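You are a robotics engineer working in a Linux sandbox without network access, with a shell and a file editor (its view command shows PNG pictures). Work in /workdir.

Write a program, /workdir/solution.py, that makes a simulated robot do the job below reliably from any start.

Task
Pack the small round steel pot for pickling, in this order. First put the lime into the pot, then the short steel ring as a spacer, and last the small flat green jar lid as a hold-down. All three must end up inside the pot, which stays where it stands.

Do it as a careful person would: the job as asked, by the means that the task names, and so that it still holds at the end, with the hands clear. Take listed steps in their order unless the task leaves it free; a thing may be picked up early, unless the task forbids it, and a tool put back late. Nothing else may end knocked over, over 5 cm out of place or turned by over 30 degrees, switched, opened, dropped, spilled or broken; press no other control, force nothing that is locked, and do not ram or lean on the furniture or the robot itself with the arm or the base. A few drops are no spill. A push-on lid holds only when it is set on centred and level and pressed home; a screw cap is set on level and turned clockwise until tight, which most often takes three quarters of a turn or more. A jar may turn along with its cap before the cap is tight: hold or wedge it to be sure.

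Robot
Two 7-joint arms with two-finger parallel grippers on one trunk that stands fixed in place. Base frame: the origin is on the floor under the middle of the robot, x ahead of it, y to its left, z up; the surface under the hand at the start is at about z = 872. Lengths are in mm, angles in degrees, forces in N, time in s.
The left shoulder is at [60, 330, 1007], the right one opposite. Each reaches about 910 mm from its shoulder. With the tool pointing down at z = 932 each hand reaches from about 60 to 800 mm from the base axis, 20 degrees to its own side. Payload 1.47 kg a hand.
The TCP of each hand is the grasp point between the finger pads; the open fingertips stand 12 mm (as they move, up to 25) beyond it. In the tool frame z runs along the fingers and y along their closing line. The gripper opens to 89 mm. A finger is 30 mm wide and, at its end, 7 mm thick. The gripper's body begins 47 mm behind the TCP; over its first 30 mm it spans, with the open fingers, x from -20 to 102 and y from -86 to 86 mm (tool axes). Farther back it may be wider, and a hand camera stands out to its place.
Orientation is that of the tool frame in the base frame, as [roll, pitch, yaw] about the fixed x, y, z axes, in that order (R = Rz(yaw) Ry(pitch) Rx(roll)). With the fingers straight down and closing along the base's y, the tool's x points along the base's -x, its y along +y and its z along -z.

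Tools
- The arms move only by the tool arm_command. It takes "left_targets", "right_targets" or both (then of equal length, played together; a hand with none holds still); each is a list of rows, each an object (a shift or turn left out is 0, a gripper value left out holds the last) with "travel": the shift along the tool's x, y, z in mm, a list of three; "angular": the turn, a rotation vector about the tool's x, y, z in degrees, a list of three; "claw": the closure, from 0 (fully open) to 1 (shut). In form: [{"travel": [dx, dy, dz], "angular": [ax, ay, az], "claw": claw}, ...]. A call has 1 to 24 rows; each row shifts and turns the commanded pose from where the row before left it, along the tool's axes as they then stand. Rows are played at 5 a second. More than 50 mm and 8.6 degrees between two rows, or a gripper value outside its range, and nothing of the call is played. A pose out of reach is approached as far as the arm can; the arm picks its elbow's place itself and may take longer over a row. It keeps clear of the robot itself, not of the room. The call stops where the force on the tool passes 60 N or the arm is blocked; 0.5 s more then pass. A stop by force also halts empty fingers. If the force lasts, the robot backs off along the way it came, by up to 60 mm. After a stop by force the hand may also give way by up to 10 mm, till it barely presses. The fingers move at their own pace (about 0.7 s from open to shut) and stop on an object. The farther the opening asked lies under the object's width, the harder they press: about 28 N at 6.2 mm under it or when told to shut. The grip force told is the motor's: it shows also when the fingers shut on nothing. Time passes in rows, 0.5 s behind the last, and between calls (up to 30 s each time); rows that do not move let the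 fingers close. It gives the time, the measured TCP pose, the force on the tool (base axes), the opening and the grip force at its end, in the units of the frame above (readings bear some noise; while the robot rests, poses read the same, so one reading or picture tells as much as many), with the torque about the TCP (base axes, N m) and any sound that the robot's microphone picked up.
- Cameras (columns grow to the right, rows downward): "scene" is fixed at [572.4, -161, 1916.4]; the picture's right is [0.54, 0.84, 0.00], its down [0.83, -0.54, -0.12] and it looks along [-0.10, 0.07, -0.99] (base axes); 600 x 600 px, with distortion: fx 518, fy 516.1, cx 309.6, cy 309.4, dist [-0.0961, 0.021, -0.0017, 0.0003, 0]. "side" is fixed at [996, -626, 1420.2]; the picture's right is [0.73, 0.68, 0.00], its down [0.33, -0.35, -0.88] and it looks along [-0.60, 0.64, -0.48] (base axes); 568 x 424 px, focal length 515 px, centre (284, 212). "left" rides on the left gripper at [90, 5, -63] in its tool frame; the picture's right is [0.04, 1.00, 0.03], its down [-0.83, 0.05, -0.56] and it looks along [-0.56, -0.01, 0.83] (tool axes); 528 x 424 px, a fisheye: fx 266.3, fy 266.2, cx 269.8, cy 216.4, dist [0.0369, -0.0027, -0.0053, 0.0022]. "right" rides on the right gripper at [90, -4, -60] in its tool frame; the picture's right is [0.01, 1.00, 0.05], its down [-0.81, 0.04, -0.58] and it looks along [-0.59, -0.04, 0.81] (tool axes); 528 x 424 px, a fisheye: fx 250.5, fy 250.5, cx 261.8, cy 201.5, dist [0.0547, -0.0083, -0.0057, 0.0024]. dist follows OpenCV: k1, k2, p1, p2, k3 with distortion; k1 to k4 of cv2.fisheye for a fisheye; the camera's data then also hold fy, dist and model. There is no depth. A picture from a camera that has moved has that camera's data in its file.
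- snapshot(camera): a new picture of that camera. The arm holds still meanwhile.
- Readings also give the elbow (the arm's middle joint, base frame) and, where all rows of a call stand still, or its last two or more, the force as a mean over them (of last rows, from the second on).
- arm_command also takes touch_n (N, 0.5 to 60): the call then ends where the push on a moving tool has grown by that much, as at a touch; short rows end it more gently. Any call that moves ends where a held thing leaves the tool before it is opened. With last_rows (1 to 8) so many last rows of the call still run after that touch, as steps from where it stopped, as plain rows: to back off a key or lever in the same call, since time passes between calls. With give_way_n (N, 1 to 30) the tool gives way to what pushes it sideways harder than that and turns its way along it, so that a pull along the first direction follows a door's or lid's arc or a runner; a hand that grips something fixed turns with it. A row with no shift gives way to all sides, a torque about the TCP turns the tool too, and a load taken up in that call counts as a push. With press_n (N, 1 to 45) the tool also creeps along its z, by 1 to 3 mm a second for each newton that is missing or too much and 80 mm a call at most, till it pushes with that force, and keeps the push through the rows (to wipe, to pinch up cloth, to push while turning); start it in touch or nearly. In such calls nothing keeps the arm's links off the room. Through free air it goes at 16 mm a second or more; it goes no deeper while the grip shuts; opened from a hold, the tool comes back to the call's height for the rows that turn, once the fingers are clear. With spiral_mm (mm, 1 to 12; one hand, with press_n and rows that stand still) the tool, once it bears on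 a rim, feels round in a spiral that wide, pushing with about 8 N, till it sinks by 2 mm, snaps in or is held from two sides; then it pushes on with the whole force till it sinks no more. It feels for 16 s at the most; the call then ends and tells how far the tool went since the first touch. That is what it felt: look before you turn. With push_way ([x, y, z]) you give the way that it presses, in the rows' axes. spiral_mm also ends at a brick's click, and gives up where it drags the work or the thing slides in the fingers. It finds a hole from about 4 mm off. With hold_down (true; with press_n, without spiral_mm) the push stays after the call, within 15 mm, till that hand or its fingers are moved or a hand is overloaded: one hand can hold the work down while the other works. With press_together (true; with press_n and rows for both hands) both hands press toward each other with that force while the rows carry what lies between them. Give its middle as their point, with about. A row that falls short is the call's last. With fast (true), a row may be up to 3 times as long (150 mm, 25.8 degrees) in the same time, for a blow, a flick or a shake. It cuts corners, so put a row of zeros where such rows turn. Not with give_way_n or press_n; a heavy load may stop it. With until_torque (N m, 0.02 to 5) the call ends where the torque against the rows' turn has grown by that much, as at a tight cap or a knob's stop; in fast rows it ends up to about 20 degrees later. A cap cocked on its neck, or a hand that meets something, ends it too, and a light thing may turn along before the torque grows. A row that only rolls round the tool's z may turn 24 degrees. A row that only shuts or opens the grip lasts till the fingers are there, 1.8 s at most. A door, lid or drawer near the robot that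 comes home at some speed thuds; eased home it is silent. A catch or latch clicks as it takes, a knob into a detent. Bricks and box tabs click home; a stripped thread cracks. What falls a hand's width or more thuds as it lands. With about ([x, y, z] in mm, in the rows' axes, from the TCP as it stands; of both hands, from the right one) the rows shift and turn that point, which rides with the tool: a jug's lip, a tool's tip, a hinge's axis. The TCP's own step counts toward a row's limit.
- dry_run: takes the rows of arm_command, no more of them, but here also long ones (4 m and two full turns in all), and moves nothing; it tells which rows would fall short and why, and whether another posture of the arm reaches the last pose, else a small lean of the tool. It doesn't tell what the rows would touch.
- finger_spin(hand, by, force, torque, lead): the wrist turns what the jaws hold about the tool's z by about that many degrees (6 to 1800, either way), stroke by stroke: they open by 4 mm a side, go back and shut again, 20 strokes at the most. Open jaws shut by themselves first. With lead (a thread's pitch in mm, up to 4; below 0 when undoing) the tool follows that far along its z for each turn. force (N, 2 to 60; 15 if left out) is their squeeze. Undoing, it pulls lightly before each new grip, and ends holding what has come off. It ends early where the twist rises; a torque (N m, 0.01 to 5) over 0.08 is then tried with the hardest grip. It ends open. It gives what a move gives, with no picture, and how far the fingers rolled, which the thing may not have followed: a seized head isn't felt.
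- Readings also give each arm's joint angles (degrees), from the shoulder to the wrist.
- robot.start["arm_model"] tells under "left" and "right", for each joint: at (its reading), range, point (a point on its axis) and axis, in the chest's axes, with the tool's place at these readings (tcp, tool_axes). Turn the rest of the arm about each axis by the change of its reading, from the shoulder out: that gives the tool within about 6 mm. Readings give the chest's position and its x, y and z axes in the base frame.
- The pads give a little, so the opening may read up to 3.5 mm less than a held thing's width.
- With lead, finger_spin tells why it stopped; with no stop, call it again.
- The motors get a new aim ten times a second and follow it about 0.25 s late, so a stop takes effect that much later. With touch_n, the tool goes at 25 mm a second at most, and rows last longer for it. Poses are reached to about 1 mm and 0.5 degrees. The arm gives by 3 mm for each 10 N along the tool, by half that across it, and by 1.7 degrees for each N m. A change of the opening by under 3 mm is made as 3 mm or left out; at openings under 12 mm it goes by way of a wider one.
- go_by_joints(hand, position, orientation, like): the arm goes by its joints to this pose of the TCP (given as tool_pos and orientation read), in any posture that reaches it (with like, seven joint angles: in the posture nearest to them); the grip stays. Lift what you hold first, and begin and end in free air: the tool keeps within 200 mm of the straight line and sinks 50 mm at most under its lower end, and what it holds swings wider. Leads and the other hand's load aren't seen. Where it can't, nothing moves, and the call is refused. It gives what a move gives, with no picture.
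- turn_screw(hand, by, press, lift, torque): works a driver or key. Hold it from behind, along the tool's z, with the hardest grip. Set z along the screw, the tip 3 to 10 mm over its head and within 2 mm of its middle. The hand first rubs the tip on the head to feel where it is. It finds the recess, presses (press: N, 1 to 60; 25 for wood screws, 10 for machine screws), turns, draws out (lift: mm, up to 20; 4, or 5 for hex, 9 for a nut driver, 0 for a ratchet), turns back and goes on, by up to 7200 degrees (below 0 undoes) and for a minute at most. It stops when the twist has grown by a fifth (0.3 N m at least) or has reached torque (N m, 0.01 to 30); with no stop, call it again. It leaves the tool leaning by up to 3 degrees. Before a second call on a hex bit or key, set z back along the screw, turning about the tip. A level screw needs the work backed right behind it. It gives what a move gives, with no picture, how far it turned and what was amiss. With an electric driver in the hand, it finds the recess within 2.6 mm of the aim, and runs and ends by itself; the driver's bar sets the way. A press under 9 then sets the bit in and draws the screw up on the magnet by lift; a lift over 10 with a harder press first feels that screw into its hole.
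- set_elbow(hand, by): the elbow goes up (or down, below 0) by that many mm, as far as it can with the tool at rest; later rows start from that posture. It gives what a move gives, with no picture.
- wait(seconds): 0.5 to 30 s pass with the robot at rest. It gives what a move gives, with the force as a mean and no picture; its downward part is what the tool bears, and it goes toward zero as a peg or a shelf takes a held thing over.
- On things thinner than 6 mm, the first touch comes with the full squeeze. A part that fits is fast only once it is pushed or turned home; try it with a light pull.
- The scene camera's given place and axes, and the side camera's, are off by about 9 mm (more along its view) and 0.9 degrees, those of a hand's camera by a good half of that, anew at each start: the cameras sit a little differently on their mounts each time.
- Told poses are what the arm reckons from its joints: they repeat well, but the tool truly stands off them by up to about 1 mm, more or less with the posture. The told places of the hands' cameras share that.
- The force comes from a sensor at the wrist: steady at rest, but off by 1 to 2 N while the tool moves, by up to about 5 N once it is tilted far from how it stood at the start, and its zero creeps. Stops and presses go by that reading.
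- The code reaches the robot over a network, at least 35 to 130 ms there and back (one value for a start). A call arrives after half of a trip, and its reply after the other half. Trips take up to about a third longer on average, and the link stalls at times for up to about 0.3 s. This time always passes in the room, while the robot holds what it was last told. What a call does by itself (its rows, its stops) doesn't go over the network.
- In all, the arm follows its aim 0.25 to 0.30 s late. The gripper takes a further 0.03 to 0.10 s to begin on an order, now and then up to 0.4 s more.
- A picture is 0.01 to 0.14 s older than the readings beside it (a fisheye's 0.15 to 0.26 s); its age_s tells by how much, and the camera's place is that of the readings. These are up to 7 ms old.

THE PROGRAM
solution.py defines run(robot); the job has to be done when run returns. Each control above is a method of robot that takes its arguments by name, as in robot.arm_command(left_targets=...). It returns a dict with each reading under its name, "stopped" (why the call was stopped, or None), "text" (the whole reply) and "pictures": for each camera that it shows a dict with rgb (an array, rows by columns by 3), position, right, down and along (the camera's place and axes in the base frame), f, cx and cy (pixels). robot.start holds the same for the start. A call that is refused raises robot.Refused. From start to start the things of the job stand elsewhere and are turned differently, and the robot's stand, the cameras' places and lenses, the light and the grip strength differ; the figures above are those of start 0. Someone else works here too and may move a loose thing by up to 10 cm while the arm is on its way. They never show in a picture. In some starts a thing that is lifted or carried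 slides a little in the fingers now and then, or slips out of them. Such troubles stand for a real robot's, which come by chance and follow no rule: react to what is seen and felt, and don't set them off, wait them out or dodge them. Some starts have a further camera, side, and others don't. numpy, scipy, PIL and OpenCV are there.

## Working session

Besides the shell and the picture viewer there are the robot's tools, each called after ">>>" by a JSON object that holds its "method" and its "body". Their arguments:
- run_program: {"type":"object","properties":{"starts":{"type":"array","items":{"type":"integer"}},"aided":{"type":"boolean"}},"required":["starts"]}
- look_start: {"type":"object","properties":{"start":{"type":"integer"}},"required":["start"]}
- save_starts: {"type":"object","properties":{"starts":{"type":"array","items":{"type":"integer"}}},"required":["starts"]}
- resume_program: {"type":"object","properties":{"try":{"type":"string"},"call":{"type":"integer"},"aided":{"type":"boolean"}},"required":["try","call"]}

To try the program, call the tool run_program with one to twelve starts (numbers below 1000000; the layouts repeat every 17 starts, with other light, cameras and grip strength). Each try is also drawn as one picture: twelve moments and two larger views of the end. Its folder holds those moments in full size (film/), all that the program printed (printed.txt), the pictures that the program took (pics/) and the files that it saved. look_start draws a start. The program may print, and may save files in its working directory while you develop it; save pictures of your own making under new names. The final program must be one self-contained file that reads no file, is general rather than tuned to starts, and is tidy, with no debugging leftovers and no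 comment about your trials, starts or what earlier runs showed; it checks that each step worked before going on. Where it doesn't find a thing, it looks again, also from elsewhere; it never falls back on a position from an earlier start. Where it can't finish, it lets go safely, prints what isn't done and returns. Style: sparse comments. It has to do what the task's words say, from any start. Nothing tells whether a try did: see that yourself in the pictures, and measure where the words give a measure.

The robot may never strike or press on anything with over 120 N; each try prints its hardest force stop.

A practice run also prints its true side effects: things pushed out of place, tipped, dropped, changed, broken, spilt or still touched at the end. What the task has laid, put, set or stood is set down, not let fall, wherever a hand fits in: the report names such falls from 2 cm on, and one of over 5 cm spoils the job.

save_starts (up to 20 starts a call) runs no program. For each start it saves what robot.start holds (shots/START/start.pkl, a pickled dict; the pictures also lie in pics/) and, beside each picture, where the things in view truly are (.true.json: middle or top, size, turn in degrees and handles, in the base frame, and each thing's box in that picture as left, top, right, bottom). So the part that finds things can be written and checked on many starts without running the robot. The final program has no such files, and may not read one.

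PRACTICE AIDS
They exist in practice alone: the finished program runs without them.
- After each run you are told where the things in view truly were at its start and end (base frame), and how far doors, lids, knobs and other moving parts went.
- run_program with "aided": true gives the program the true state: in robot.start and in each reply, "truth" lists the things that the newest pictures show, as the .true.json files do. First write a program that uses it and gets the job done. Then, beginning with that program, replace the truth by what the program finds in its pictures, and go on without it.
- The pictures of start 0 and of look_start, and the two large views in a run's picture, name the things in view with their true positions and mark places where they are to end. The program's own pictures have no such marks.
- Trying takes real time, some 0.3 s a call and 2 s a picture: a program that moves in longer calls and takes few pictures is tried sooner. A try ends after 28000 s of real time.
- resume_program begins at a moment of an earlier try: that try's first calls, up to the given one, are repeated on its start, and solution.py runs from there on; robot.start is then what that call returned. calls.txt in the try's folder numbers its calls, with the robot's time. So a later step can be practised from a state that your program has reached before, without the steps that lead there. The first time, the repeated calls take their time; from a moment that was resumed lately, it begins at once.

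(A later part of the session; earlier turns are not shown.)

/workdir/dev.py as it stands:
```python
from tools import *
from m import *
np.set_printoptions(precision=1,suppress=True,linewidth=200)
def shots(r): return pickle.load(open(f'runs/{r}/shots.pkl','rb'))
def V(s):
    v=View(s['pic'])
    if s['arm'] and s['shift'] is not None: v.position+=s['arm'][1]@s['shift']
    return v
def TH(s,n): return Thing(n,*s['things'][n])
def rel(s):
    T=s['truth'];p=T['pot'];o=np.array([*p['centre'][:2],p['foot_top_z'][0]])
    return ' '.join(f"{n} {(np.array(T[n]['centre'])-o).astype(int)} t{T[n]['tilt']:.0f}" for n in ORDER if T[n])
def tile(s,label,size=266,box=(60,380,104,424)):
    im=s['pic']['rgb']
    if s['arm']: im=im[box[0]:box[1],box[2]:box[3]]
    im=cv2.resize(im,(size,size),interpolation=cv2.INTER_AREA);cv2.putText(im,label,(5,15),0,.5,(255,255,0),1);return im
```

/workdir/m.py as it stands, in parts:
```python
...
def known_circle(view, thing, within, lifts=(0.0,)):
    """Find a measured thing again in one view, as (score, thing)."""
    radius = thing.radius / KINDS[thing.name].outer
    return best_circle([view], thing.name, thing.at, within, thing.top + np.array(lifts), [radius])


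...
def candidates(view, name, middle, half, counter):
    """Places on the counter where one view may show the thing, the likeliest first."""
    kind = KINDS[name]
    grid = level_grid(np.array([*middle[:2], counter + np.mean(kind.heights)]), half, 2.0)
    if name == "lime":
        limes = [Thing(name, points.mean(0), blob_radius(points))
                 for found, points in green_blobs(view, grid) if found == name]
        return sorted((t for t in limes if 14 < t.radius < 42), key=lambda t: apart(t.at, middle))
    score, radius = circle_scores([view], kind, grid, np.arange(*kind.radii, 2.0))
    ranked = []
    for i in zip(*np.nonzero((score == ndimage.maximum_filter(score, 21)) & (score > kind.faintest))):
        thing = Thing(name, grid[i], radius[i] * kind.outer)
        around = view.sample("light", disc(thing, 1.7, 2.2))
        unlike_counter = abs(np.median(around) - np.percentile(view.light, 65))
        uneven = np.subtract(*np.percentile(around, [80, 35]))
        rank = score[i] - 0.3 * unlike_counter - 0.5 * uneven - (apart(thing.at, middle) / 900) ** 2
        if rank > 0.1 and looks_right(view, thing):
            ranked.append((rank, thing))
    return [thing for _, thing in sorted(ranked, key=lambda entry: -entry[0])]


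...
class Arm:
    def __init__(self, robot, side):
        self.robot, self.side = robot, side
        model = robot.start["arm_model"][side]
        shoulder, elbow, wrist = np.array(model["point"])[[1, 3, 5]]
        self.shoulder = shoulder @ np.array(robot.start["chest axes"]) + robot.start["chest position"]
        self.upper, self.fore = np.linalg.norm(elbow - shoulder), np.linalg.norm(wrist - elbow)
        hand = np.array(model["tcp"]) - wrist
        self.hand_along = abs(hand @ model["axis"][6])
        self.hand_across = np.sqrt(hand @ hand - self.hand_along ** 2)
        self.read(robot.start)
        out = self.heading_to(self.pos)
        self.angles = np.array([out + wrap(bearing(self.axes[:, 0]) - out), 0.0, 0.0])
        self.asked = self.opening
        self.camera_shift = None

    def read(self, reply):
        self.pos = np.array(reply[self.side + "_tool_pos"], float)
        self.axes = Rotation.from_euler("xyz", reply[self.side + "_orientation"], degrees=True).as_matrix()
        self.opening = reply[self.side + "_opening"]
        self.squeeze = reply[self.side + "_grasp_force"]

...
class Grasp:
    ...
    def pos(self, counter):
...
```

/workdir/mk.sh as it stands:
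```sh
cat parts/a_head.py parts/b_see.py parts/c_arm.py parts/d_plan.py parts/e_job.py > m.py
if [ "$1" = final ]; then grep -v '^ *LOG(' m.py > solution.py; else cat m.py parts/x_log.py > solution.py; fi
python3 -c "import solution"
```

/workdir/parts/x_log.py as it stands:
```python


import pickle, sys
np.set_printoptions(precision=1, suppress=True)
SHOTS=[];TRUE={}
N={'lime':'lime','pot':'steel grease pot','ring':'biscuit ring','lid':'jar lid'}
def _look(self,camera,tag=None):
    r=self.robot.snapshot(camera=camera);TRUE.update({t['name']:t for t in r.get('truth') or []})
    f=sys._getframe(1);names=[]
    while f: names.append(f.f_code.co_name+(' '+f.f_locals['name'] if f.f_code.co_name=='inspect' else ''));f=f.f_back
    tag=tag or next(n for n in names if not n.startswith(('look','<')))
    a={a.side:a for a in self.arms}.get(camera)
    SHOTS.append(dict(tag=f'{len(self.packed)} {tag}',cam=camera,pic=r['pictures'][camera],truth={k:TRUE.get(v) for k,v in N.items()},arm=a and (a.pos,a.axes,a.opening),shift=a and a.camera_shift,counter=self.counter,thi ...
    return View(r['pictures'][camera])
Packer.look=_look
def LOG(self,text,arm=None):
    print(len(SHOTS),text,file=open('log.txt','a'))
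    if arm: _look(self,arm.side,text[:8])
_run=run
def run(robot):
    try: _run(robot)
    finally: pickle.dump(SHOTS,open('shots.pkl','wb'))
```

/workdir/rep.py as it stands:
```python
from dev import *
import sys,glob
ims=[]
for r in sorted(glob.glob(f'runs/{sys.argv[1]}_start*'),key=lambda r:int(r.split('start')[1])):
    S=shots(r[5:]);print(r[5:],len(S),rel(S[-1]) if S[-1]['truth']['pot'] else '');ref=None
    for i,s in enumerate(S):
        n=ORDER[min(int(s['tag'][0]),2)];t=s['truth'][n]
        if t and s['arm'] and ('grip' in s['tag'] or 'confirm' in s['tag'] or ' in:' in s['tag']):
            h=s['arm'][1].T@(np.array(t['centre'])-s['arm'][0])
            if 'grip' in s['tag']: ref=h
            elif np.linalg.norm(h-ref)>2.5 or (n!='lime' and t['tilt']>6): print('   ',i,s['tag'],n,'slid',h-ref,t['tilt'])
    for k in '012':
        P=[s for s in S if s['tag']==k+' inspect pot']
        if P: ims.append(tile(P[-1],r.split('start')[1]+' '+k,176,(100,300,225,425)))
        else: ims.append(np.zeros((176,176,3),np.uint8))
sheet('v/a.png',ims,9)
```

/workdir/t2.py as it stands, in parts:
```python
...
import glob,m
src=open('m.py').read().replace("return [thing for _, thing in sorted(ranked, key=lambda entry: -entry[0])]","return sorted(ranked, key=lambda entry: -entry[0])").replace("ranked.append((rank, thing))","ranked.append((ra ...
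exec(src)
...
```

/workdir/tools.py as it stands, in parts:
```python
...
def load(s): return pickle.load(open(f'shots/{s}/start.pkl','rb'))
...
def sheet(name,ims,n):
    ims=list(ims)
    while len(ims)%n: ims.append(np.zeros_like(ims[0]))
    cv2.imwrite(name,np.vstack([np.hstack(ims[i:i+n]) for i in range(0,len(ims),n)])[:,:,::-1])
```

>>> {"method": "run_program", "body": {"starts": [103,104,105,106,107,108,109,110,111,112,114,115]}}

```text
start 103: the program ran to its end; ended at 258 s after 132 calls; force stops 0; side effects: none; picture: runs/017_start103/film.png
truly, at the start (base frame, mm): lime middle [466.0, -15.0, 892.0], turned 165.0 degrees; steel grease pot middle [711.0, -115.0, 914.0], turned 161.0 degrees; biscuit ring middle [422.0, 127.0, 887.0], turned -173.0 degrees; jar lid middle [819.0, -118.0, 877.0], turned 90.0 degrees; soap pump middle [551.0, 383.0, 1030.0], slid to -0.0 (shut 0.0, open 15.0)
truly, at the end (base frame, mm): lime middle [710.0, -112.0, 896.0], turned 140.0 degrees; steel grease pot middle [710.0, -116.0, 914.0], turned 162.0 degrees; biscuit ring middle [718.0, -123.0, 914.0], turned 157.0 degrees; jar lid middle [722.0, -133.0, 930.0], turned 137.0 degrees; soap pump middle [551.0, 383.0, 1030.0], slid to -0.0 (shut 0.0, open 15.0); hand soap dispenser middle [547.0, 393.0, 937.0], turned 43.0 degrees; waffle maker plug middle [516.0, 672.0, 954.0], turned 84.0 degrees
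truly, parts that move: soap pump slides from 0 (shut) to 15 (open) mm: -0 at the start, -0 to -0 on the way, -0 at the end; dishwasher program dial turns from 0 (shut) to 240 (open) degrees: 0 at the start, 0 to 0 on the way, 0 at the end; disposal button slides from 0 (shut) to 5 (open) mm: -0 at the start, -0 to -0 on the way, -0 at the end; salad spinner crank turns from 0 (shut) to 360 (open) degrees: -0 at the start, -0 to -0 on the way, -0 at the end; salad spinner basket turns from 0 (shut) to 360 (open) degrees: -0 at the start, -0 to -0 on the way, -0 at the end

start 104: the program ran to its end; ended at 222 s after 119 calls; force stops 0; side effects: none; picture: runs/017_start104/film.png
truly, at the start (base frame, mm): lime middle [790.0, 84.0, 1005.0], turned -147.0 degrees; steel grease pot middle [595.0, 110.0, 1030.0], turned -92.0 degrees; biscuit ring middle [478.0, 224.0, 999.0], turned 112.0 degrees; jar lid middle [914.0, 148.0, 989.0], turned 78.0 degrees; dishwasher program dial middle [371.0, 257.0, 863.0], turned to 0.0 degrees (shut 0.0, open 240.0); dishwasher power button middle [374.0, 320.0, 856.0], slid to -0.0 (shut 0.0, open 2.0)
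truly, at the end (base frame, mm): lime middle [600.0, 110.0, 1010.0], turned -121.0 degrees; steel grease pot middle [593.0, 112.0, 1030.0], turned -94.0 degrees; biscuit ring middle [602.0, 107.0, 1028.0], turned 170.0 degrees; jar lid middle [596.0, 108.0, 1051.0], turned 98.0 degrees; soap pump middle [523.0, 741.0, 1160.0], slid to -0.0 (shut 0.0, open 17.0)
truly, parts that move: dishwasher program dial turns from 0 (shut) to 240 (open) degrees: 0 at the start, 0 to 0 on the way, 0 at the end; dishwasher power button slides from 0 (shut) to 2 (open) mm: -0 at the start, -0 to -0 on the way, -0 at the end; soap pump slides from 0 (shut) to 17 (open) mm: -0 at the start, -0 to -0 on the way, -0 at the end; disposal button slides from 0 (shut) to 5 (open) mm: -0 at the start, -0 to -0 on the way, -0 at the end

start 105: the program ran to its end; ended at 216 s after 117 calls; force stops 0; side effects: none; picture: runs/017_start105/film.png
truly, at the start (base frame, mm): lime middle [580.0, 31.0, 881.0], turned -51.0 degrees; steel grease pot middle [608.0, -97.0, 903.0], turned 90.0 degrees; biscuit ring middle [478.0, 167.0, 876.0], turned -176.0 degrees; jar lid middle [780.0, -37.0, 867.0], turned 75.0 degrees; soap pump middle [427.0, 481.0, 1016.0], slid to -0.0 (shut 0.0, open 15.0); hand soap dispenser middle [419.0, 487.0, 925.0], turned 76.0 degrees
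truly, at the end (base frame, mm): lime middle [608.0, -105.0, 885.0], turned -150.0 degrees; steel grease pot middle [608.0, -97.0, 903.0], turned 90.0 degrees; biscuit ring middle [609.0, -107.0, 901.0], turned 141.0 degrees; jar lid middle [606.0, -102.0, 921.0], turned 75.0 degrees; soap pump middle [427.0, 481.0, 1016.0], slid to -0.0 (shut 0.0, open 15.0); hand soap dispenser middle [419.0, 487.0, 925.0], turned 76.0 degrees; waffle maker plug middle [376.0, 692.0, 941.0], turned 91.0 degrees
truly, parts that move: soap pump slides from 0 (shut) to 15 (open) mm: -0 at the start, -0 to -0 on the way, -0 at the end; salad spinner crank turns from 0 (shut) to 360 (open) degrees: 0 at the start, 0 to 0 on the way, 0 at the end; disposal button slides from 0 (shut) to 5 (open) mm: -0 at the start, -0 to -0 on the way, -0 at the end; cutlery cabinet upper drawer slides from 0 (shut) to 421 (open) mm: 56.6 at the start, 56.6 to 56.6 on the way, 56.6 at the end; waffle maker lid turns from 0 (shut) to 100 (open) degrees: -0 at the start, -0 to -0 on the way, -0 at the end

start 106: the program ran to its end; ended at 264 s after 142 calls; force stops 0; side effects: none; picture: runs/017_start106/film.png
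truly, at the start (base frame, mm): lime middle [471.0, -7.0, 891.0], turned 122.0 degrees; steel grease pot middle [543.0, -235.0, 912.0], turned -40.0 degrees; biscuit ring middle [545.0, -115.0, 885.0], turned 52.0 degrees; jar lid middle [696.0, -146.0, 876.0], turned 87.0 degrees; soap pump middle [498.0, 324.0, 1027.0], slid to -0.0 (shut 0.0, open 15.0); hand soap dispenser middle [496.0, 334.0, 935.0], turned 30.0 degrees
truly, at the end (base frame, mm): lime middle [535.0, -223.0, 894.0], turned 174.0 degrees; steel grease pot middle [543.0, -235.0, 912.0], turned -40.0 degrees; biscuit ring middle [534.0, -227.0, 911.0], turned 41.0 degrees; jar lid middle [538.0, -248.0, 927.0], turned 88.0 degrees; soap pump middle [498.0, 324.0, 1027.0], slid to -0.0 (shut 0.0, open 15.0); waffle maker plug middle [382.0, 622.0, 951.0], turned 85.0 degrees; hand soap dispenser middle [496.0, 334.0, 935.0], turned 30.0 degrees; waffle maker cord middle [454.0, 592.0, 882.0]; waffle maker lid middle [628.0, 494.0, 957.0], turned to -0.0 degrees (shut 0.0, open 100.0)
truly, parts that move: soap pump slides from 0 (shut) to 15 (open) mm: -0 at the start, -0 to -0 on the way, -0 at the end; waffle maker lid turns from 0 (shut) to 100 (open) degrees: -0 at the start, -0 to -0 on the way, -0 at the end; salad spinner crank turns from 0 (shut) to 360 (open) degrees: 0 at the start, 0 to 0 on the way, 0 at the end; salad spinner basket turns from 0 (shut) to 360 (open) degrees: -0 at the start, -0 to -0 on the way, -0 at the end; disposal button slides from 0 (shut) to 5 (open) mm: -0 at the start, -0 to -0 on the way, -0 at the end; tap lever turns from 0 (shut) to 48 (open) degrees: -0 at the start, -0 to -0 on the way, -0 at the end; kitchen tap spout turns from -75 (shut)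 to 12 (open) degrees: 0 at the start, 0 to 0 on the way, 0 at the end; tap temperature dial turns from 0 (shut) to 80 (open) degrees: 0 at the start, 0 to 0 on the way, 0 at the end
Setback: the fingers did not touch down where expected

start 107: the program ran to its end; ended at 211 s after 116 calls; force stops 0; side effects: none; picture: runs/017_start107/film.png
truly, at the start (base frame, mm): lime middle [382.0, -119.0, 906.0], turned 147.0 degrees; steel grease pot middle [574.0, -69.0, 928.0], turned 129.0 degrees; biscuit ring middle [430.0, 57.0, 900.0], turned 90.0 degrees; jar lid middle [800.0, -109.0, 891.0], turned 105.0 degrees; soap pump middle [415.0, 364.0, 1046.0], slid to -0.0 (shut 0.0, open 16.0); hand soap dispenser middle [406.0, 358.0, 951.0], turned 141.0 degrees
truly, at the end (base frame, mm): lime middle [571.0, -54.0, 912.0], turned -135.0 degrees; steel grease pot middle [570.0, -66.0, 928.0], turned 130.0 degrees; biscuit ring middle [559.0, -75.0, 919.0], turned 129.0 degrees; jar lid middle [596.0, -80.0, 921.0], turned 20.0 degrees; soap pump middle [415.0, 364.0, 1046.0], slid to -0.0 (shut 0.0, open 16.0); hand soap dispenser middle [406.0, 358.0, 951.0], turned 141.0 degrees; waffle maker plug middle [325.0, 618.0, 968.0], turned 96.0 degrees; waffle maker cord middle [404.0, 603.0, 898.0]; waffle maker lid middle [600.0, 541.0, 975.0], turned to -0.0 degrees (shut 0.0, open 100.0)
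truly, parts that move: soap pump slides from 0 (shut) to 16 (open) mm: -0 at the start, -0 to -0 on the way, -0 at the end; waffle maker lid turns from 0 (shut) to 100 (open) degrees: -0 at the start, -0 to -0 on the way, -0 at the end; disposal button slides from 0 (shut) to 5 (open) mm: -0 at the start, -0 to -0 on the way, -0 at the end

start 108: the program ran to its end; ended at 218 s after 117 calls; force stops 0; side effects: none; picture: runs/017_start108/film.png
truly, at the start (base frame, mm): lime middle [466.0, -257.0, 885.0], turned 99.0 degrees; steel grease pot middle [612.0, -39.0, 907.0], turned 73.0 degrees; biscuit ring middle [286.0, 153.0, 879.0], turned 66.0 degrees; jar lid middle [728.0, -54.0, 870.0], turned 77.0 degrees; soap pump middle [419.0, 405.0, 1020.0], slid to -0.0 (shut 0.0, open 15.0)
truly, at the end (base frame, mm): lime middle [605.0, -23.0, 891.0], turned -121.0 degrees; steel grease pot middle [612.0, -39.0, 907.0], turned 73.0 degrees; biscuit ring middle [623.0, -46.0, 896.0], turned 28.0 degrees; jar lid middle [586.0, -57.0, 899.0], turned 141.0 degrees; soap pump middle [419.0, 405.0, 1020.0], slid to -0.0 (shut 0.0, open 15.0); hand soap dispenser middle [409.0, 409.0, 929.0], turned 89.0 degrees; waffle maker plug middle [327.0, 664.0, 945.0], turned 93.0 degrees
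truly, parts that move: soap pump slides from 0 (shut) to 15 (open) mm: -0 at the start, -0 to -0 on the way, -0 at the end; disposal button slides from 0 (shut) to 5 (open) mm: -0 at the start, -0 to -0 on the way, -0 at the end; cutlery cabinet upper drawer slides from 0 (shut) to 423 (open) mm: 0 at the start, 0 to 0 on the way, 0 at the end; salad spinner crank turns from 0 (shut) to 360 (open) degrees: -0 at the start, -0 to -0 on the way, -0 at the end

start 109: the program ran to its end; ended at 226 s after 118 calls; force stops 0; side effects: none; picture: runs/017_start109/film.png
truly, at the start (base frame, mm): lime middle [584.0, -299.0, 999.0], turned 94.0 degrees; steel grease pot middle [608.0, -67.0, 1024.0], turned -36.0 degrees; biscuit ring middle [481.0, 119.0, 993.0], turned 135.0 degrees; jar lid middle [924.0, -149.0, 983.0], turned 93.0 degrees; dishwasher program dial middle [409.0, 42.0, 856.0], turned to 0.0 degrees (shut 0.0, open 240.0); dishwasher start button middle [398.0, -258.0, 849.0], slid to -0.0 (shut 0.0, open 2.0)
truly, at the end (base frame, mm): lime middle [603.0, -55.0, 1004.0], turned -168.0 degrees; steel grease pot middle [606.0, -65.0, 1024.0], turned -37.0 degrees; biscuit ring middle [600.0, -57.0, 1022.0], turned 123.0 degrees; jar lid middle [604.0, -66.0, 1044.0], turned 94.0 degrees; soap pump middle [610.0, 406.0, 1155.0], slid to -0.0 (shut 0.0, open 17.0); hand soap dispenser middle [598.0, 405.0, 1050.0], turned 113.0 degrees
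truly, parts that move: dishwasher program dial turns from 0 (shut) to 240 (open) degrees: 0 at the start, 0 to 0 on the way, 0 at the end; dishwasher start button slides from 0 (shut) to 2 (open) mm: -0 at the start, -0 to -0 on the way, -0 at the end; soap pump slides from 0 (shut) to 17 (open) mm: -0 at the start, -0 to -0 on the way, -0 at the end; disposal button slides from 0 (shut) to 5 (open) mm: -0 at the start, -0 to -0 on the way, -0 at the end

start 110: the program ran to its end; ended at 242 s after 125 calls; force stops 0; side effects: none; picture: runs/017_start110/film.png
truly, at the start (base frame, mm): lime middle [729.0, -194.0, 910.0], turned 36.0 degrees; steel grease pot middle [565.0, 65.0, 933.0], turned 92.0 degrees; biscuit ring middle [691.0, 163.0, 905.0], turned -3.0 degrees; jar lid middle [811.0, 6.0, 895.0], turned 88.0 degrees
truly, at the end (base frame, mm): lime middle [557.0, 57.0, 916.0], turned 8.0 degrees; steel grease pot middle [564.0, 64.0, 933.0], turned 92.0 degrees; biscuit ring middle [578.0, 67.0, 924.0], turned -31.0 degrees; jar lid middle [544.0, 61.0, 944.0], turned 85.0 degrees; soap pump middle [481.0, 501.0, 1050.0], slid to -0.0 (shut 0.0, open 15.0); hand soap dispenser middle [474.0, 510.0, 955.0], turned 57.0 degrees; waffle maker plug middle [360.0, 713.0, 972.0], turned 95.0 degrees
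truly, parts that move: soap pump slides from 0 (shut) to 15 (open) mm: -0 at the start, -0 to -0 on the way, -0 at the end; disposal button slides from 0 (shut) to 5 (open) mm: -0 at the start, -0 to -0 on the way, -0 at the end; kitchen tap spout turns from -75 (shut) to 12 (open) degrees: 0 at the start, 0 to 0 on the way, 0 at the end; dishwasher program dial turns from 0 (shut) to 240 (open) degrees: 0 at the start, 0 to 0 on the way, 0 at the end; salad spinner crank turns from 0 (shut) to 360 (open) degrees: 0 at the start, 0 to 0 on the way, 0 at the end; salad spinner basket turns from 0 (shut) to 360 (open) degrees: -0 at the start, -0 to -0 on the way, -0 at the end; waffle maker lid turns from 0 (shut) to 100 (open) degrees: -0 at the start, -0 to -0 on the way, -0 at the end

start 111: the program ran to its end; ended at 326 s after 170 calls; force stops 0; side effects: none; picture: runs/017_start111/film.png
truly, at the start (base frame, mm): lime middle [456.0, -313.0, 992.0], turned -137.0 degrees; steel grease pot middle [799.0, -66.0, 1016.0], turned 71.0 degrees; biscuit ring middle [685.0, -18.0, 985.0], turned 178.0 degrees; jar lid middle [936.0, -243.0, 975.0], turned 92.0 degrees; soap pump middle [632.0, 232.0, 1146.0], slid to -0.0 (shut 0.0, open 17.0); hand soap dispenser middle [620.0, 235.0, 1041.0], turned 97.0 degrees; dishwasher program dial middle [403.0, -130.0, 849.0], turned to 0.0 degrees (shut 0.0, open 240.0)
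truly, at the end (base frame, mm): lime middle [807.0, -71.0, 996.0], turned -165.0 degrees; steel grease pot middle [798.0, -66.0, 1016.0], turned 70.0 degrees; biscuit ring middle [807.0, -75.0, 1015.0], turned 168.0 degrees; jar lid middle [936.0, -243.0, 975.0], turned 92.0 degrees; waffle maker plug middle [454.0, 555.0, 1060.0], turned 94.0 degrees; soap pump middle [632.0, 232.0, 1146.0], slid to -0.0 (shut 0.0, open 17.0); waffle maker cord middle [540.0, 534.0, 982.0]
truly, parts that move: soap pump slides from 0 (shut) to 17 (open) mm: -0 at the start, -0 to -0 on the way, -0 at the end; dishwasher program dial turns from 0 (shut) to 240 (open) degrees: 0 at the start, 0 to 0 on the way, 0 at the end; waffle maker lid turns from 0 (shut) to 100 (open) degrees: -0 at the start, -0 to -0 on the way, -0 at the end; disposal button slides from 0 (shut) to 5 (open) mm: -0 at the start, -0 to -0 on the way, -0 at the end
Setback: the left arm fell short
Setback: stopped in row 19 (right hand): the arm was blocked (forearm on something outside); the commanded pose is now the measured one
Setback: stopped in row 9 (right hand): the arm was blocked (forearm on something outside); the commanded pose is now the measured one
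Setback: stopped in row 5 (right hand): the arm was blocked (forearm on something outside); the commanded pose is now the measured one
Setback: stopped in row 9 (right hand): the arm was blocked (forearm on something outside); the commanded pose is now the measured one
Setback: stopped in row 12 (right hand): the arm was blocked (forearm on something outside); the commanded pose is now the measured one
Setback: stopped in row 4 (right hand): the arm was blocked; the commanded pose is now the measured one
Setback: stopped in row 9 (right hand): the arm was blocked (forearm on something outside); the commanded pose is now the measured one
Not in the pot: lid

start 112: the program ran to its end; ended at 221 s after 121 calls; force stops 0; side effects: none; picture: runs/017_start112/film.png
truly, at the start (base frame, mm): lime middle [317.0, -172.0, 880.0], turned 120.0 degrees; steel grease pot middle [571.0, -58.0, 902.0], turned 21.0 degrees; biscuit ring middle [398.0, 167.0, 875.0], turned -138.0 degrees; jar lid middle [739.0, 4.0, 866.0], turned 89.0 degrees; soap pump middle [445.0, 514.0, 1016.0], slid to -0.0 (shut 0.0, open 15.0)
truly, at the end (base frame, mm): lime middle [566.0, -58.0, 884.0], turned -171.0 degrees; steel grease pot middle [571.0, -57.0, 902.0], turned 21.0 degrees; biscuit ring middle [563.0, -60.0, 900.0], turned -169.0 degrees; jar lid middle [556.0, -64.0, 918.0], turned 80.0 degrees; soap pump middle [445.0, 514.0, 1016.0], slid to -0.0 (shut 0.0, open 15.0); hand soap dispenser middle [435.0, 510.0, 924.0], turned 130.0 degrees; waffle maker plug middle [333.0, 728.0, 941.0], turned 92.0 degrees
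truly, parts that move: soap pump slides from 0 (shut) to 15 (open) mm: -0 at the start, -0 to -0 on the way, -0 at the end; disposal button slides from 0 (shut) to 5 (open) mm: -0 at the start, -0 to -0 on the way, -0 at the end; cutlery cabinet upper drawer slides from 0 (shut) to 425 (open) mm: 66.3 at the start, 66.3 to 66.3 on the way, 66.3 at the end

start 114: the program ran to its end; ended at 242 s after 132 calls; force stops 0; side effects: none; picture: runs/017_start114/film.png
truly, at the start (base frame, mm): lime middle [616.0, -165.0, 867.0], turned -30.0 degrees; steel grease pot middle [721.0, -145.0, 889.0], turned -101.0 degrees; biscuit ring middle [680.0, 86.0, 862.0], turned -28.0 degrees; jar lid middle [847.0, -16.0, 853.0], turned 87.0 degrees; dishwasher program dial middle [408.0, 153.0, 743.0], turned to 0.0 degrees (shut 0.0, open 240.0)
truly, at the end (base frame, mm): lime middle [724.0, -138.0, 871.0], turned 21.0 degrees; steel grease pot middle [719.0, -146.0, 889.0], turned -97.0 degrees; biscuit ring middle [725.0, -140.0, 892.0], turned -80.0 degrees; jar lid middle [726.0, -158.0, 909.0], turned 76.0 degrees; soap pump middle [674.0, 462.0, 1002.0], slid to -0.0 (shut 0.0, open 15.0)
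truly, parts that move: dishwasher program dial turns from 0 (shut) to 240 (open) degrees: 0 at the start, 0 to 0 on the way, 0 at the end; soap pump slides from 0 (shut) to 15 (open) mm: -0 at the start, -0 to -0 on the way, -0 at the end; disposal button slides from 0 (shut) to 5 (open) mm: -0 at the start, -0 to -0 on the way, -0 at the end; kitchen tap spout turns from -75 (shut) to 12 (open) degrees: 0 at the start, 0 to 0 on the way, 0 at the end; salad spinner crank turns from 0 (shut) to 360 (open) degrees: -0 at the start, -0 to -0 on the way, -0 at the end; salad spinner basket turns from 0 (shut) to 360 (open) degrees: -0 at the start, -0 to -0 on the way, -0 at the end
Setback: the lid is no longer where it was seen

start 115: the program ran to its end; ended at 262 s after 142 calls; force stops 0; side effects: none; picture: runs/017_start115/film.png
truly, at the start (base frame, mm): lime middle [293.0, 21.0, 906.0], turned -123.0 degrees; steel grease pot middle [593.0, -21.0, 928.0], turned 75.0 degrees; biscuit ring middle [646.0, 145.0, 900.0], turned 41.0 degrees; jar lid middle [747.0, -61.0, 891.0], turned 83.0 degrees; soap pump middle [408.0, 491.0, 1045.0], slid to -0.0 (shut 0.0, open 15.0); hand soap dispenser middle [400.0, 484.0, 951.0], turned 149.0 degrees
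truly, at the end (base frame, mm): lime middle [593.0, -26.0, 910.0], turned -22.0 degrees; steel grease pot middle [594.0, -21.0, 928.0], turned 75.0 degrees; biscuit ring middle [592.0, -26.0, 907.0], turned 40.0 degrees; jar lid middle [579.0, -9.0, 933.0], turned 112.0 degrees; soap pump middle [408.0, 491.0, 1045.0], slid to -0.0 (shut 0.0, open 15.0); hand soap dispenser middle [400.0, 484.0, 951.0], turned 149.0 degrees; waffle maker plug middle [343.0, 694.0, 968.0], turned 91.0 degrees
truly, parts that move: soap pump slides from 0 (shut) to 15 (open) mm: -0 at the start, -0 to -0 on the way, -0 at the end; waffle maker lid turns from 0 (shut) to 100 (open) degrees: -0 at the start, -0 to -0 on the way, -0 at the end; disposal button slides from 0 (shut) to 5 (open) mm: -0 at the start, -0 to -0 on the way, -0 at the end; salad spinner crank turns from 0 (shut) to 360 (open) degrees: -0 at the start, -0 to -0 on the way, -0 at the end; salad spinner basket turns from 0 (shut) to 360 (open) degrees: 0 at the start, 0 to 0 on the way, 0 at the end
Setback: the lid is no longer where it was seen
```

```bash
cd /workdir && python3 rep.py 017 >/dev/null; cp v/a.png v/b.png; for s in 111 106 114 115; do echo == $s; tail -n +8 runs/017_start$s/log.txt | cut -c1-70; done; python3 - <<'E'
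from dev import *
ims=[]
S=shots('017_start111');print([(i,s['tag'][2:],s['cam'][0],s['arm'] and s['arm'][0].astype(int).tolist()) for i,s in enumerate(S)][24:])
for r in (106,114,115):
    S=shots(f'017_start{r}')
    for i,s in enumerate(S):
        if s['tag']=='2 hover': print(r,i,s['things']['lid'],s['counter'],known_circle(V(s),TH(s,'lid'),5)[0])
E
```

```text
== 111
27 lid right turn 0 tilt 51.5 merit 2
32 lid right turn 0 tilt 51.5 merit 2
37 lid right turn 0 tilt 51.5 merit 2
42 lid right turn 0 tilt 51.5 merit 2
47 lid right turn 0 tilt 51.5 merit 2
52 lid right turn 0 tilt 51.5 merit 2
== 106
30 lid right turn 0 tilt 0.0 merit 19
31 touch 10.1
36 lid right turn 0 tilt 0.0 merit 19
37 touch 0.1
37 grip 60.5 17.4
39 held lid 0.97 [4. 1. 3.]
39 lid in: width 60.5 squeeze 17.6 short 2.8 aside [0. 0.] lime [-9.  
42 changed 0.59
== 114
27 lid right turn 0 tilt 36.5 merit 7
33 lid left turn 0 tilt 59.0 merit -4
34 touch 2.5
34 grip 60.1 17.6
36 held lid 0.97 [1.  0.  4.5]
36 lid in: width 60.1 squeeze 17.0 short -0.1 aside [0. 0.] lime [4. 7
39 changed 0.63
== 115
31 lid right turn 0 tilt 10.0 merit 15
37 lid right turn -20 tilt 0.0 merit 18
38 touch 2.1
38 grip 61.2 19.2
40 held lid 0.95 [3. 2. 3.]
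40 lid in: width 61.2 squeeze 19.7 short 1.1 aside [0. 0.] lime [-2. -
43 changed 0.47
[(24, 'survey', 's', None), (25, 'inspect lid', 'r', [856, -323, 1165]), (26, 'inspect lid', 'r', [842, -180, 1167]), (27, 'survey', 's', None), (28, 'inspect pot', 'r', [780, -119, 1140]), (29, 'inspect pot', 'r', [751, -40, 1141]), (30, 'inspect lid', 'r', [856, -323, 1165]), (31, 'inspect lid', 'r', [841, -180, 1167]), (32, 'survey', 's', None), (33, 'inspect pot', 'r', [780, -118, 1141]), (34, 'inspect pot', 'r', [751, -40, 1142]), (35, 'inspect lid', 'r', [857, -323, 1166]), (36, 'inspect lid', 'r', [843, -179, 1166]), (37, 'survey', 's', None), (38, 'inspect pot', 'r', [779, -117, 1141]), (39, 'inspect pot', 'r', [751, -39, 1140]), (40, 'inspect lid', 'r', [856, -324, 1167]), (41, 'inspect lid', 'r', [844, -180, 1167]), (42, 'survey', 's', None), (43, 'inspect pot', 'r', [778, -120, 1142]), (44, 'inspect pot', 'r', [748, -37, 1143]), (45, 'inspect lid', 'r', [856, -324, 1166]), (46, 'inspect lid', 'r', [843, -179, 1166]), (47, 'survey', 's', None), (48, 'inspect pot', 'r', [779, -118, 1140]), (49, 'inspect pot', 'r', [750, -39, 1141]), (50, 'inspect lid', 'r', [857, -324, 1166]), (51, 'inspect lid', 'r', [843, -180, 1167])]
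106 30 (array([ 696.2, -145.7,  880.2]), np.float64(29.612492737494335)) 871.0455325831751 0.93887424
106 36 (array([ 735.5, -183.6,  881.6]), np.float64(29.528972145653626)) 871.0455325831751 0.9500052
114 27 (array([844.3, -15.3, 857.2]), np.float64(29.84884136297158)) 845.4152090276475 0.023861088
114 33 (array([893. ,  -0.6, 858.2]), np.float64(29.337571877529257)) 845.4152090276475 0.9522859
115 31 (array([746.9, -59. , 897. ]), np.float64(30.78753734190839)) 884.2199077193407 0.04625581
115 37 (array([692.5, -91.3, 897. ]), np.float64(30.866127941938764)) 884.2199077193407 0.95122564
```

View /workdir/runs/017_start111/film.png

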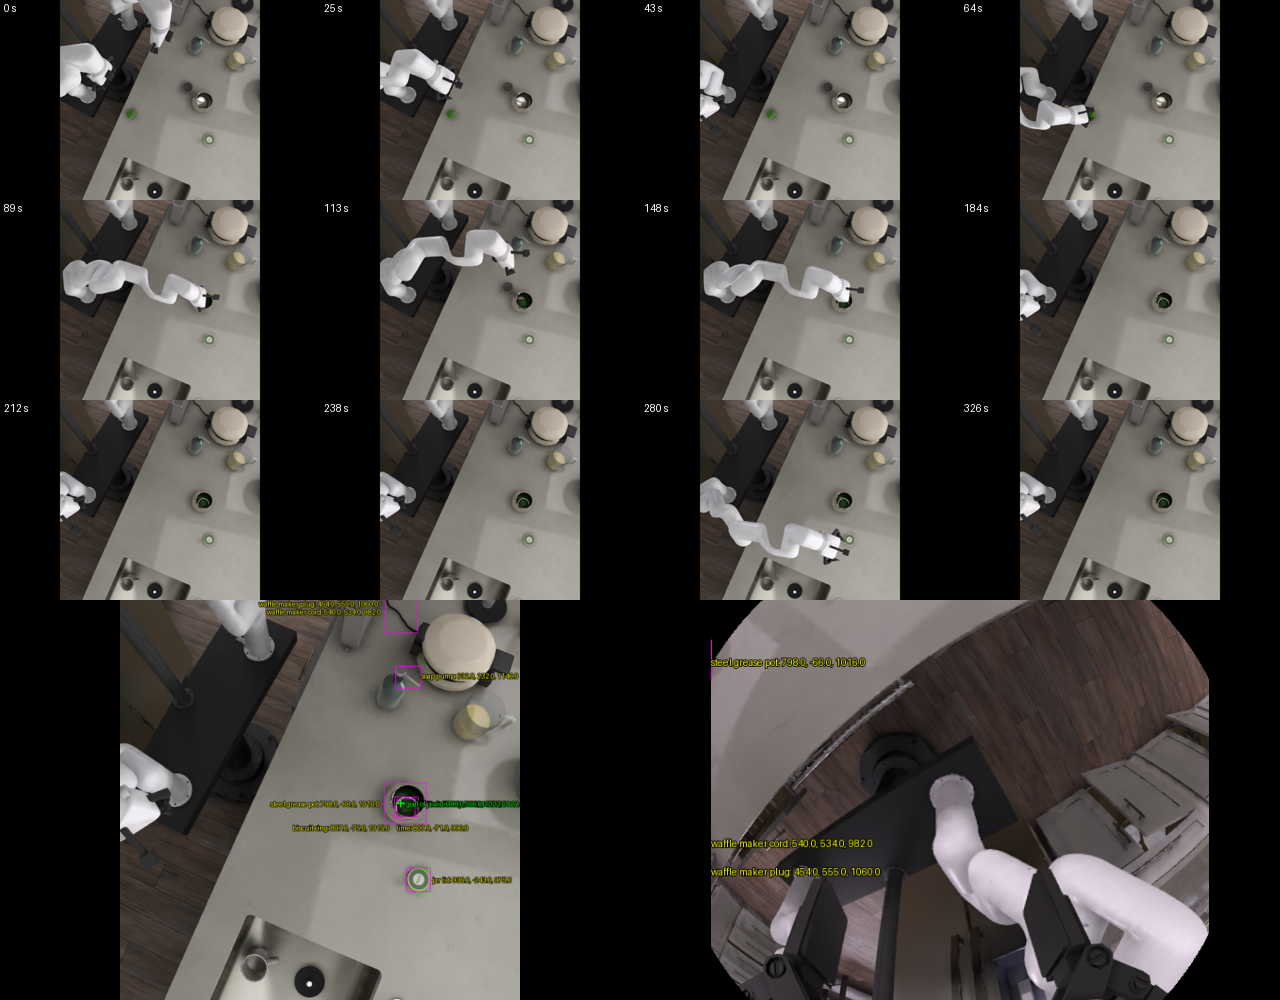

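```bash
cd /workdir && python3 - <<'E'
from dev import *
src=open('m.py').read().replace("return [thing for _, thing in sorted(ranked, key=lambda entry: -entry[0])]","return sorted(ranked, key=lambda entry: -entry[0])").replace("ranked.append((rank, thing))","ranked.append((rank, thing,score[i],unlike_counter,uneven))")
exec(src)
S=shots('017_start111')
print([(i,s['tag'][2:],s['cam'][0],s['arm'] and s['arm'][0].astype(int).tolist()) for i,s in enumerate(S)][14:19])
for i in (0,3,6,15):
    s=S[i];print(i,s['counter'],[(np.round([r,a,b,c],2).tolist(),t.at[:2],round(t.radius)) for r,t,a,b,c in candidates(V(s),'ring',np.array([600,0,0.]),550,s['counter'])])
d=load(9);m=d['arm_model']['right'];print(m['range'],m['at'],d['right_joint angles'],d['right_elbow'],d['left_joint angles'])
for s in (2,14,7): d=load(s);print(d['right_joint angles'],d['right_elbow'],d['left_joint angles'],d['left_elbow'])
sheet('v/a.png',[S[6]['pic']['rgb'][:450,150:]],1)
E
```

```text
[(14, 'inspect pot', 'r', [749, -37, 1140]), (15, 'survey', 's', None), (16, 'inspect ring', 'r', [705, -90, 1203]), (17, 'inspect ring', 'r', [640, 40, 1204]), (18, 'hover', 'r', [666, 4, 1059])]
0 934.3 [([0.83, 0.97, 0.18, 0.15], array([698.,   0.]), 30)]
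3 974.3196552934075 [([0.85, 0.97, 0.15, 0.13], array([696., -12.]), 30)]
6 974.3196552934075 [([0.85, 0.97, 0.16, 0.14], array([696., -12.]), 30)]
15 971.6318548695934 [([0.85, 0.97, 0.16, 0.14], array([696., -12.]), 30)]
[[-175.0, 175.0], [-116.0, 118.0], [-175.0, 175.0], [-3.0, 181.0], [-175.0, 175.0], [-95.0, 178.0], [-175.0, 175.0]] [52.45, -21.08, -8.77, 77.8, -3.77, 122.97, -137.71] [52.4, -21.1, -8.8, 77.8, -3.8, 123.0, -137.7] [32.0, -379.9, 1299.0] [38.3, -13.4, 4.9, 82.0, 1.1, 111.3, -136.6]
[-48.4, -1.3, 16.3, 66.5, 0.4, 114.8, 148.2] [100.0, -353.0, 1300.9] [44.1, -21.9, -4.7, 74.2, -2.2, 127.6, -141.7] [18.9, 375.0, 1298.0]
[-39.6, -22.9, -15.6, 86.1, -6.6, 115.8, 123.0] [-1.0, -298.0, 1296.9] [35.5, 20.1, 13.9, 32.2, -6.0, 128.1, -135.1] [173.9, 234.2, 1264.8]
[74.0, -28.4, -28.2, 87.7, -14.7, 117.1, -138.0] [56.9, -432.0, 1286.9] [38.7, -9.2, 4.9, 71.9, 0.9, 117.2, -136.2] [60.7, 322.9, 1305.1]
```

View /workdir/v/b.png

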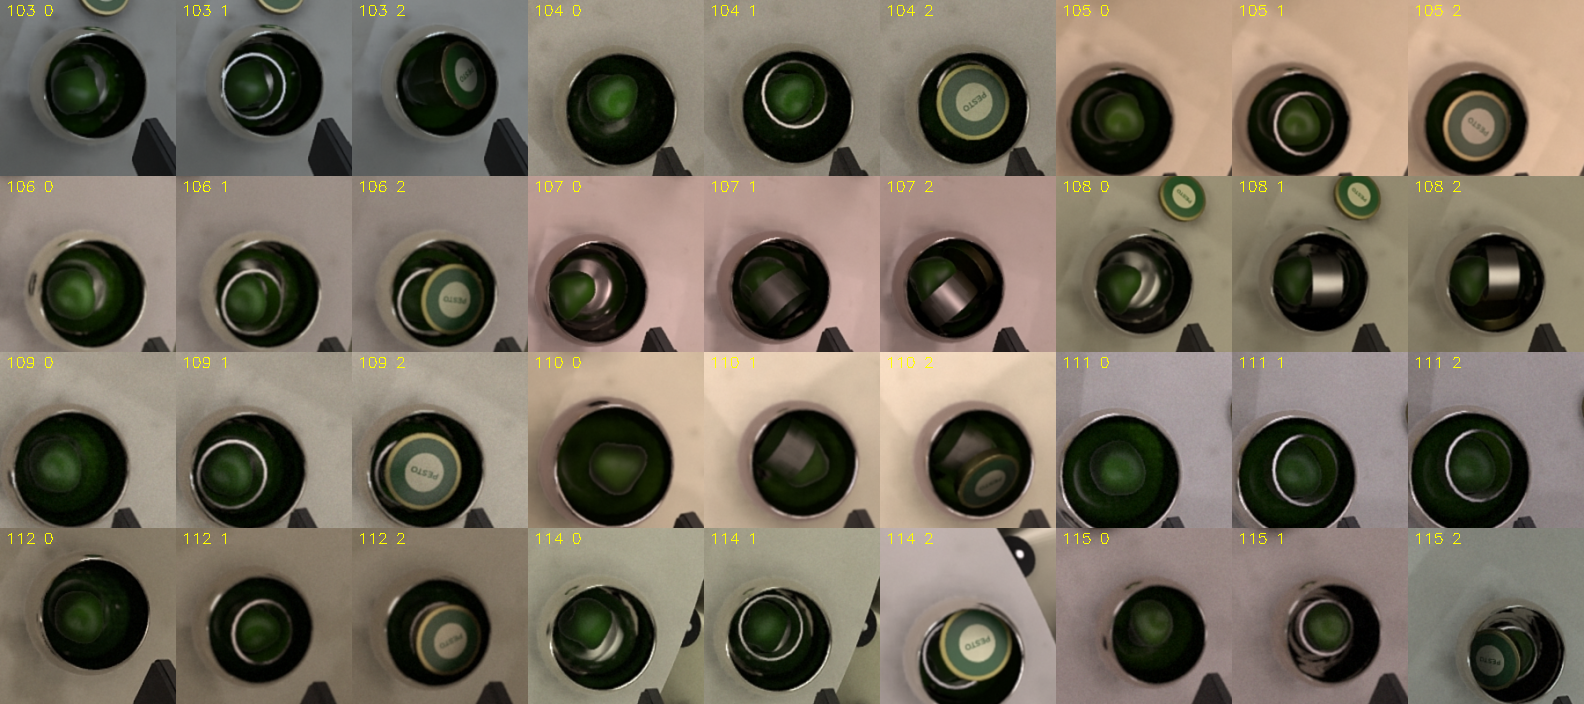

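```bash
cd /workdir && grep -h "ring in" runs/017_start*/log.txt | cut -c30-; grep -h "lime in" runs/017_start*/log.txt | cut -c12-36,62-; cat >> parts/x_log.py <<'E'
_read=Arm.read
def read(self,r):
    _read(self,r)
    print(round(r['t']),self.side[0],self.pos.astype(int),'e',np.array(r[self.side+'_elbow']).astype(int),np.array(r[self.side+'_joint angles']).astype(int),self.opening,self.squeeze,(r.get('stopped') or '')[11:80],file=open('arm.txt','a'))
Arm.read=read
E
sh mk.sh
```

```text
 27.8 short 1.8 aside [-3.  8.] lime [-5.  3.] tip 37.8 None
 27.9 short 1.7 aside [ 5. -7.] lime [ 4. -3.] tip 37.0 None
 24.4 short 1.9 aside [ 1. -9.] lime [ 1. -7.] tip 36.9 touch
 28.2 short 1.9 aside [-7.  6.] lime [-4.  3.] tip 37.5 None
 27.6 short 9.4 aside [-4.  8.] lime [-7.  9.] tip 30.2 touch
 27.1 short 9.6 aside [-7.  5.] lime [-9.  7.] tip 30.5 touch
 28.1 short 2.0 aside [-6.  7.] lime [-2.  1.] tip 38.1 None
 26.0 short 9.8 aside [ 0. -9.] lime [ 0. -9.] tip 30.5 touch
 28.5 short -1.1 aside [ 7. -8.] lime [ 5. -4.] tip 35.4 None
 28.3 short 3.9 aside [-8. -4.] lime [-4. -1.] tip 35.7 touch
 27.7 short -0.0 aside [6. 7.] lime [3. 4.] tip 39.6 None
 22.1 short 14.9 aside [-4. -8.] lime [-1. -5.] tip 25.1 touch
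 width 45.6 squeeze 9.8 sme [-40. -40.] tip 8.6 None
 width 50.8 squeeze 7.9 s lime [-44. -44.] tip 35.8 None
 width 45.6 squeeze 7.8 sme [-38. -38.] tip 8.5 None
 width 45.1 squeeze 6.9 sme [-39. -39.] tip 8.5 None
 width 48.0 squeeze 3.3 sme [40. 29.] tip 8.8 None
 width 46.0 squeeze 8.4 sme [-39. -39.] tip 7.4 None
 width 52.4 squeeze 12.2  lime [-44. -44.] tip 37.9 None
 width 48.0 squeeze 9.6 slime [-40. -40.] tip 9.1 None
 width 50.4 squeeze 8.7 sime [-44. -24.] tip 30.9 None
 width 45.2 squeeze 5.9 slime [-39. -39.] tip 8.2 None
 width 44.3 squeeze 9.2 sme [-39. -39.] tip 9.0 None
 width 46.4 squeeze 8.3 sme [-39. -39.] tip 8.7 None
```

>>> {"method": "run_program", "body": {"starts": [111], "aided": true}}

```text
start 111: the program ran to its end; ended at 319 s after 168 calls; force stops 0; side effects: none; picture: runs/018_start111/film.png
truly, at the start (base frame, mm): lime middle [456.0, -313.0, 992.0], turned -137.0 degrees; steel grease pot middle [799.0, -66.0, 1016.0], turned 71.0 degrees; biscuit ring middle [685.0, -18.0, 985.0], turned 178.0 degrees; jar lid middle [936.0, -243.0, 975.0], turned 92.0 degrees; soap pump middle [632.0, 232.0, 1146.0], slid to -0.0 (shut 0.0, open 17.0); hand soap dispenser middle [620.0, 235.0, 1041.0], turned 97.0 degrees; dishwasher program dial middle [403.0, -130.0, 849.0], turned to 0.0 degrees (shut 0.0, open 240.0)
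truly, at the end (base frame, mm): lime middle [803.0, -78.0, 996.0], turned -162.0 degrees; steel grease pot middle [798.0, -66.0, 1016.0], turned 70.0 degrees; biscuit ring middle [805.0, -77.0, 1023.0], turned 165.0 degrees; jar lid middle [936.0, -243.0, 975.0], turned 92.0 degrees; waffle maker plug middle [454.0, 555.0, 1060.0], turned 94.0 degrees; soap pump middle [632.0, 232.0, 1146.0], slid to -0.0 (shut 0.0, open 17.0); waffle maker cord middle [540.0, 534.0, 982.0]
truly, parts that move: soap pump slides from 0 (shut) to 17 (open) mm: -0 at the start, -0 to -0 on the way, -0 at the end; dishwasher program dial turns from 0 (shut) to 240 (open) degrees: 0 at the start, 0 to 0 on the way, 0 at the end; waffle maker lid turns from 0 (shut) to 100 (open) degrees: -0 at the start, -0 to -0 on the way, -0 at the end; disposal button slides from 0 (shut) to 5 (open) mm: -0 at the start, -0 to -0 on the way, -0 at the end
Setback: the left arm fell short
Setback: stopped in row 18 (right hand): the arm was blocked (forearm on something outside); the commanded pose is now the measured one
Setback: stopped in row 10 (right hand): the arm was blocked (forearm on something outside); the commanded pose is now the measured one
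Setback: stopped in row 9 (right hand): the arm was blocked (forearm on something outside); the commanded pose is now the measured one
Setback: stopped in row 12 (right hand): the arm was blocked (forearm on something outside); the commanded pose is now the measured one
Setback: stopped in row 8 (right hand): the arm was blocked (forearm on something outside); the commanded pose is now the measured one
Setback: stopped in row 4 (right hand): the arm was blocked; the commanded pose is now the measured one
Not in the pot: lid
```

```bash
cd /workdir && head -5 runs/018_start111/arm.txt; awk '$1>20 && $1<200' runs/018_start111/arm.txt | grep ' r ' | awk '($1>150 || NR%6==0)' | tr -s ' ' | cut -c1-130
```

```text
0 l [ 460   40 1254] e [ 206  230 1246] [  30   26   14   29   -7  124 -141] 88.7 0.0 
0 r [ 320 -225 1254] e [  54 -450 1280] [  75  -32  -27   91  -16  116 -136] 88.7 0.0 
1 l [ 460   39 1254] e [ 217  220 1235] [  31   30   13   23   -7  127 -141] 88.7 0.1 
6 l [ 449  369 1302] e [ 136  334 1295] [  3   4 -11  51   1 124 -18] 88.7 0.0 
8 l [ 448  411 1308] e [ 154  343 1289] [  0   8 -14  45   2 127  -4] 88.7 0.1 
43 r [ 299 -420 1352] e [ 43 -356 1303] [ 16 -14 -23 57 -7 135 18] 88.7 0.1 
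60 r [ 450 -320 1008] e [ -57 -489 1229] [ 42 -48 -46 149 -16 41 -33] 82.8 0.0 
68 r [ 449 -319 1049] e [ -61 -493 1224] [ 43 -50 -43 144 -15 47 -31] 50.4 7.4 
85 r [ 796 -66 1059] e [ 267 -206 1181] [ 38 45 -36 55 32 52 -13] 50.4 8.0 
93 r [ 797 -66 1133] e [ 294 -227 1157] [ 30 50 -34 32 31 66 -7] 88.7 0.2 
113 r [ 639 39 1203] e [ 196 -182 1227] [ 59 35 -52 48 31 78 -5] 25.6 0.1 
126 r [ 666 2 1132] e [ 154 -191 1253] [ 70 27 -56 78 30 52 -13] 8.5 28.2 
142 r [ 788 -50 1057] e [ 257 -184 1174] [ 45 48 -48 56 42 54 -15] 14.4 0.2 
152 r [ 749 -37 1141] e [ 235 -191 1202] [ 49 41 -50 53 37 62 -11] 88.7 0.1 
159 r [ 298 -418 1352] e [ 62 -427 1288] [ 70 -25 -40 55 -27 141 40] 88.7 0.1 
164 r [ 857 -326 1167] e [ 297 -411 1167] [ 149 -53 -107 50 -62 53 15] 88.7 0.1 
167 r [ 843 -181 1165] e [ 306 -353 1173] [ 163 -51 -112 50 -68 56 29] 88.7 0.0 
169 r [ 843 -181 1165] e [ 306 -353 1173] [ 163 -51 -112 50 -69 56 29] 84.8 0.2 
170 r [ 932 -241 1132] e [ 345 -325 1094] [ 171 -68 -115 28 -75 36 18] 84.8 0.0 
175 r [ 932 -253 1061] e [ 349 -326 1076] [ 171 -71 -115 27 -74 41 17] 84.8 0.1 row 18 (right hand): the arm was blocked (forearm 
177 r [ 932 -247 1131] e [ 345 -325 1092] [ 171 -69 -113 27 -74 37 17] 84.8 0.1 
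182 r [ 300 -421 1350] e [ 62 -430 1287] [ 71 -26 -41 55 -27 141 41] 84.8 0.0 
183 r [ 300 -420 1350] e [ 62 -430 1287] [ 71 -26 -41 55 -27 141 41] 88.7 0.2 
188 r [ 780 -118 1141] e [ 302 -321 1179] [ 170 -49 -115 45 -51 71 12] 88.7 0.0 
190 r [ 750 -37 1141] e [ 311 -296 1160] [175 -57 -92 44 -77 81 23] 88.7 0.1 
196 r [ 857 -323 1166] e [ 307 -418 1145] [148 -61 -90 49 -80 61 17] 88.7 0.0 
198 r [ 843 -180 1166] e [ 317 -359 1154] [161 -58 -95 49 -85 63 30] 88.7 0.0 
199 r [ 843 -180 1166] e [ 317 -359 1154] [161 -58 -95 49 -85 63 30] 84.8 0.1 
```

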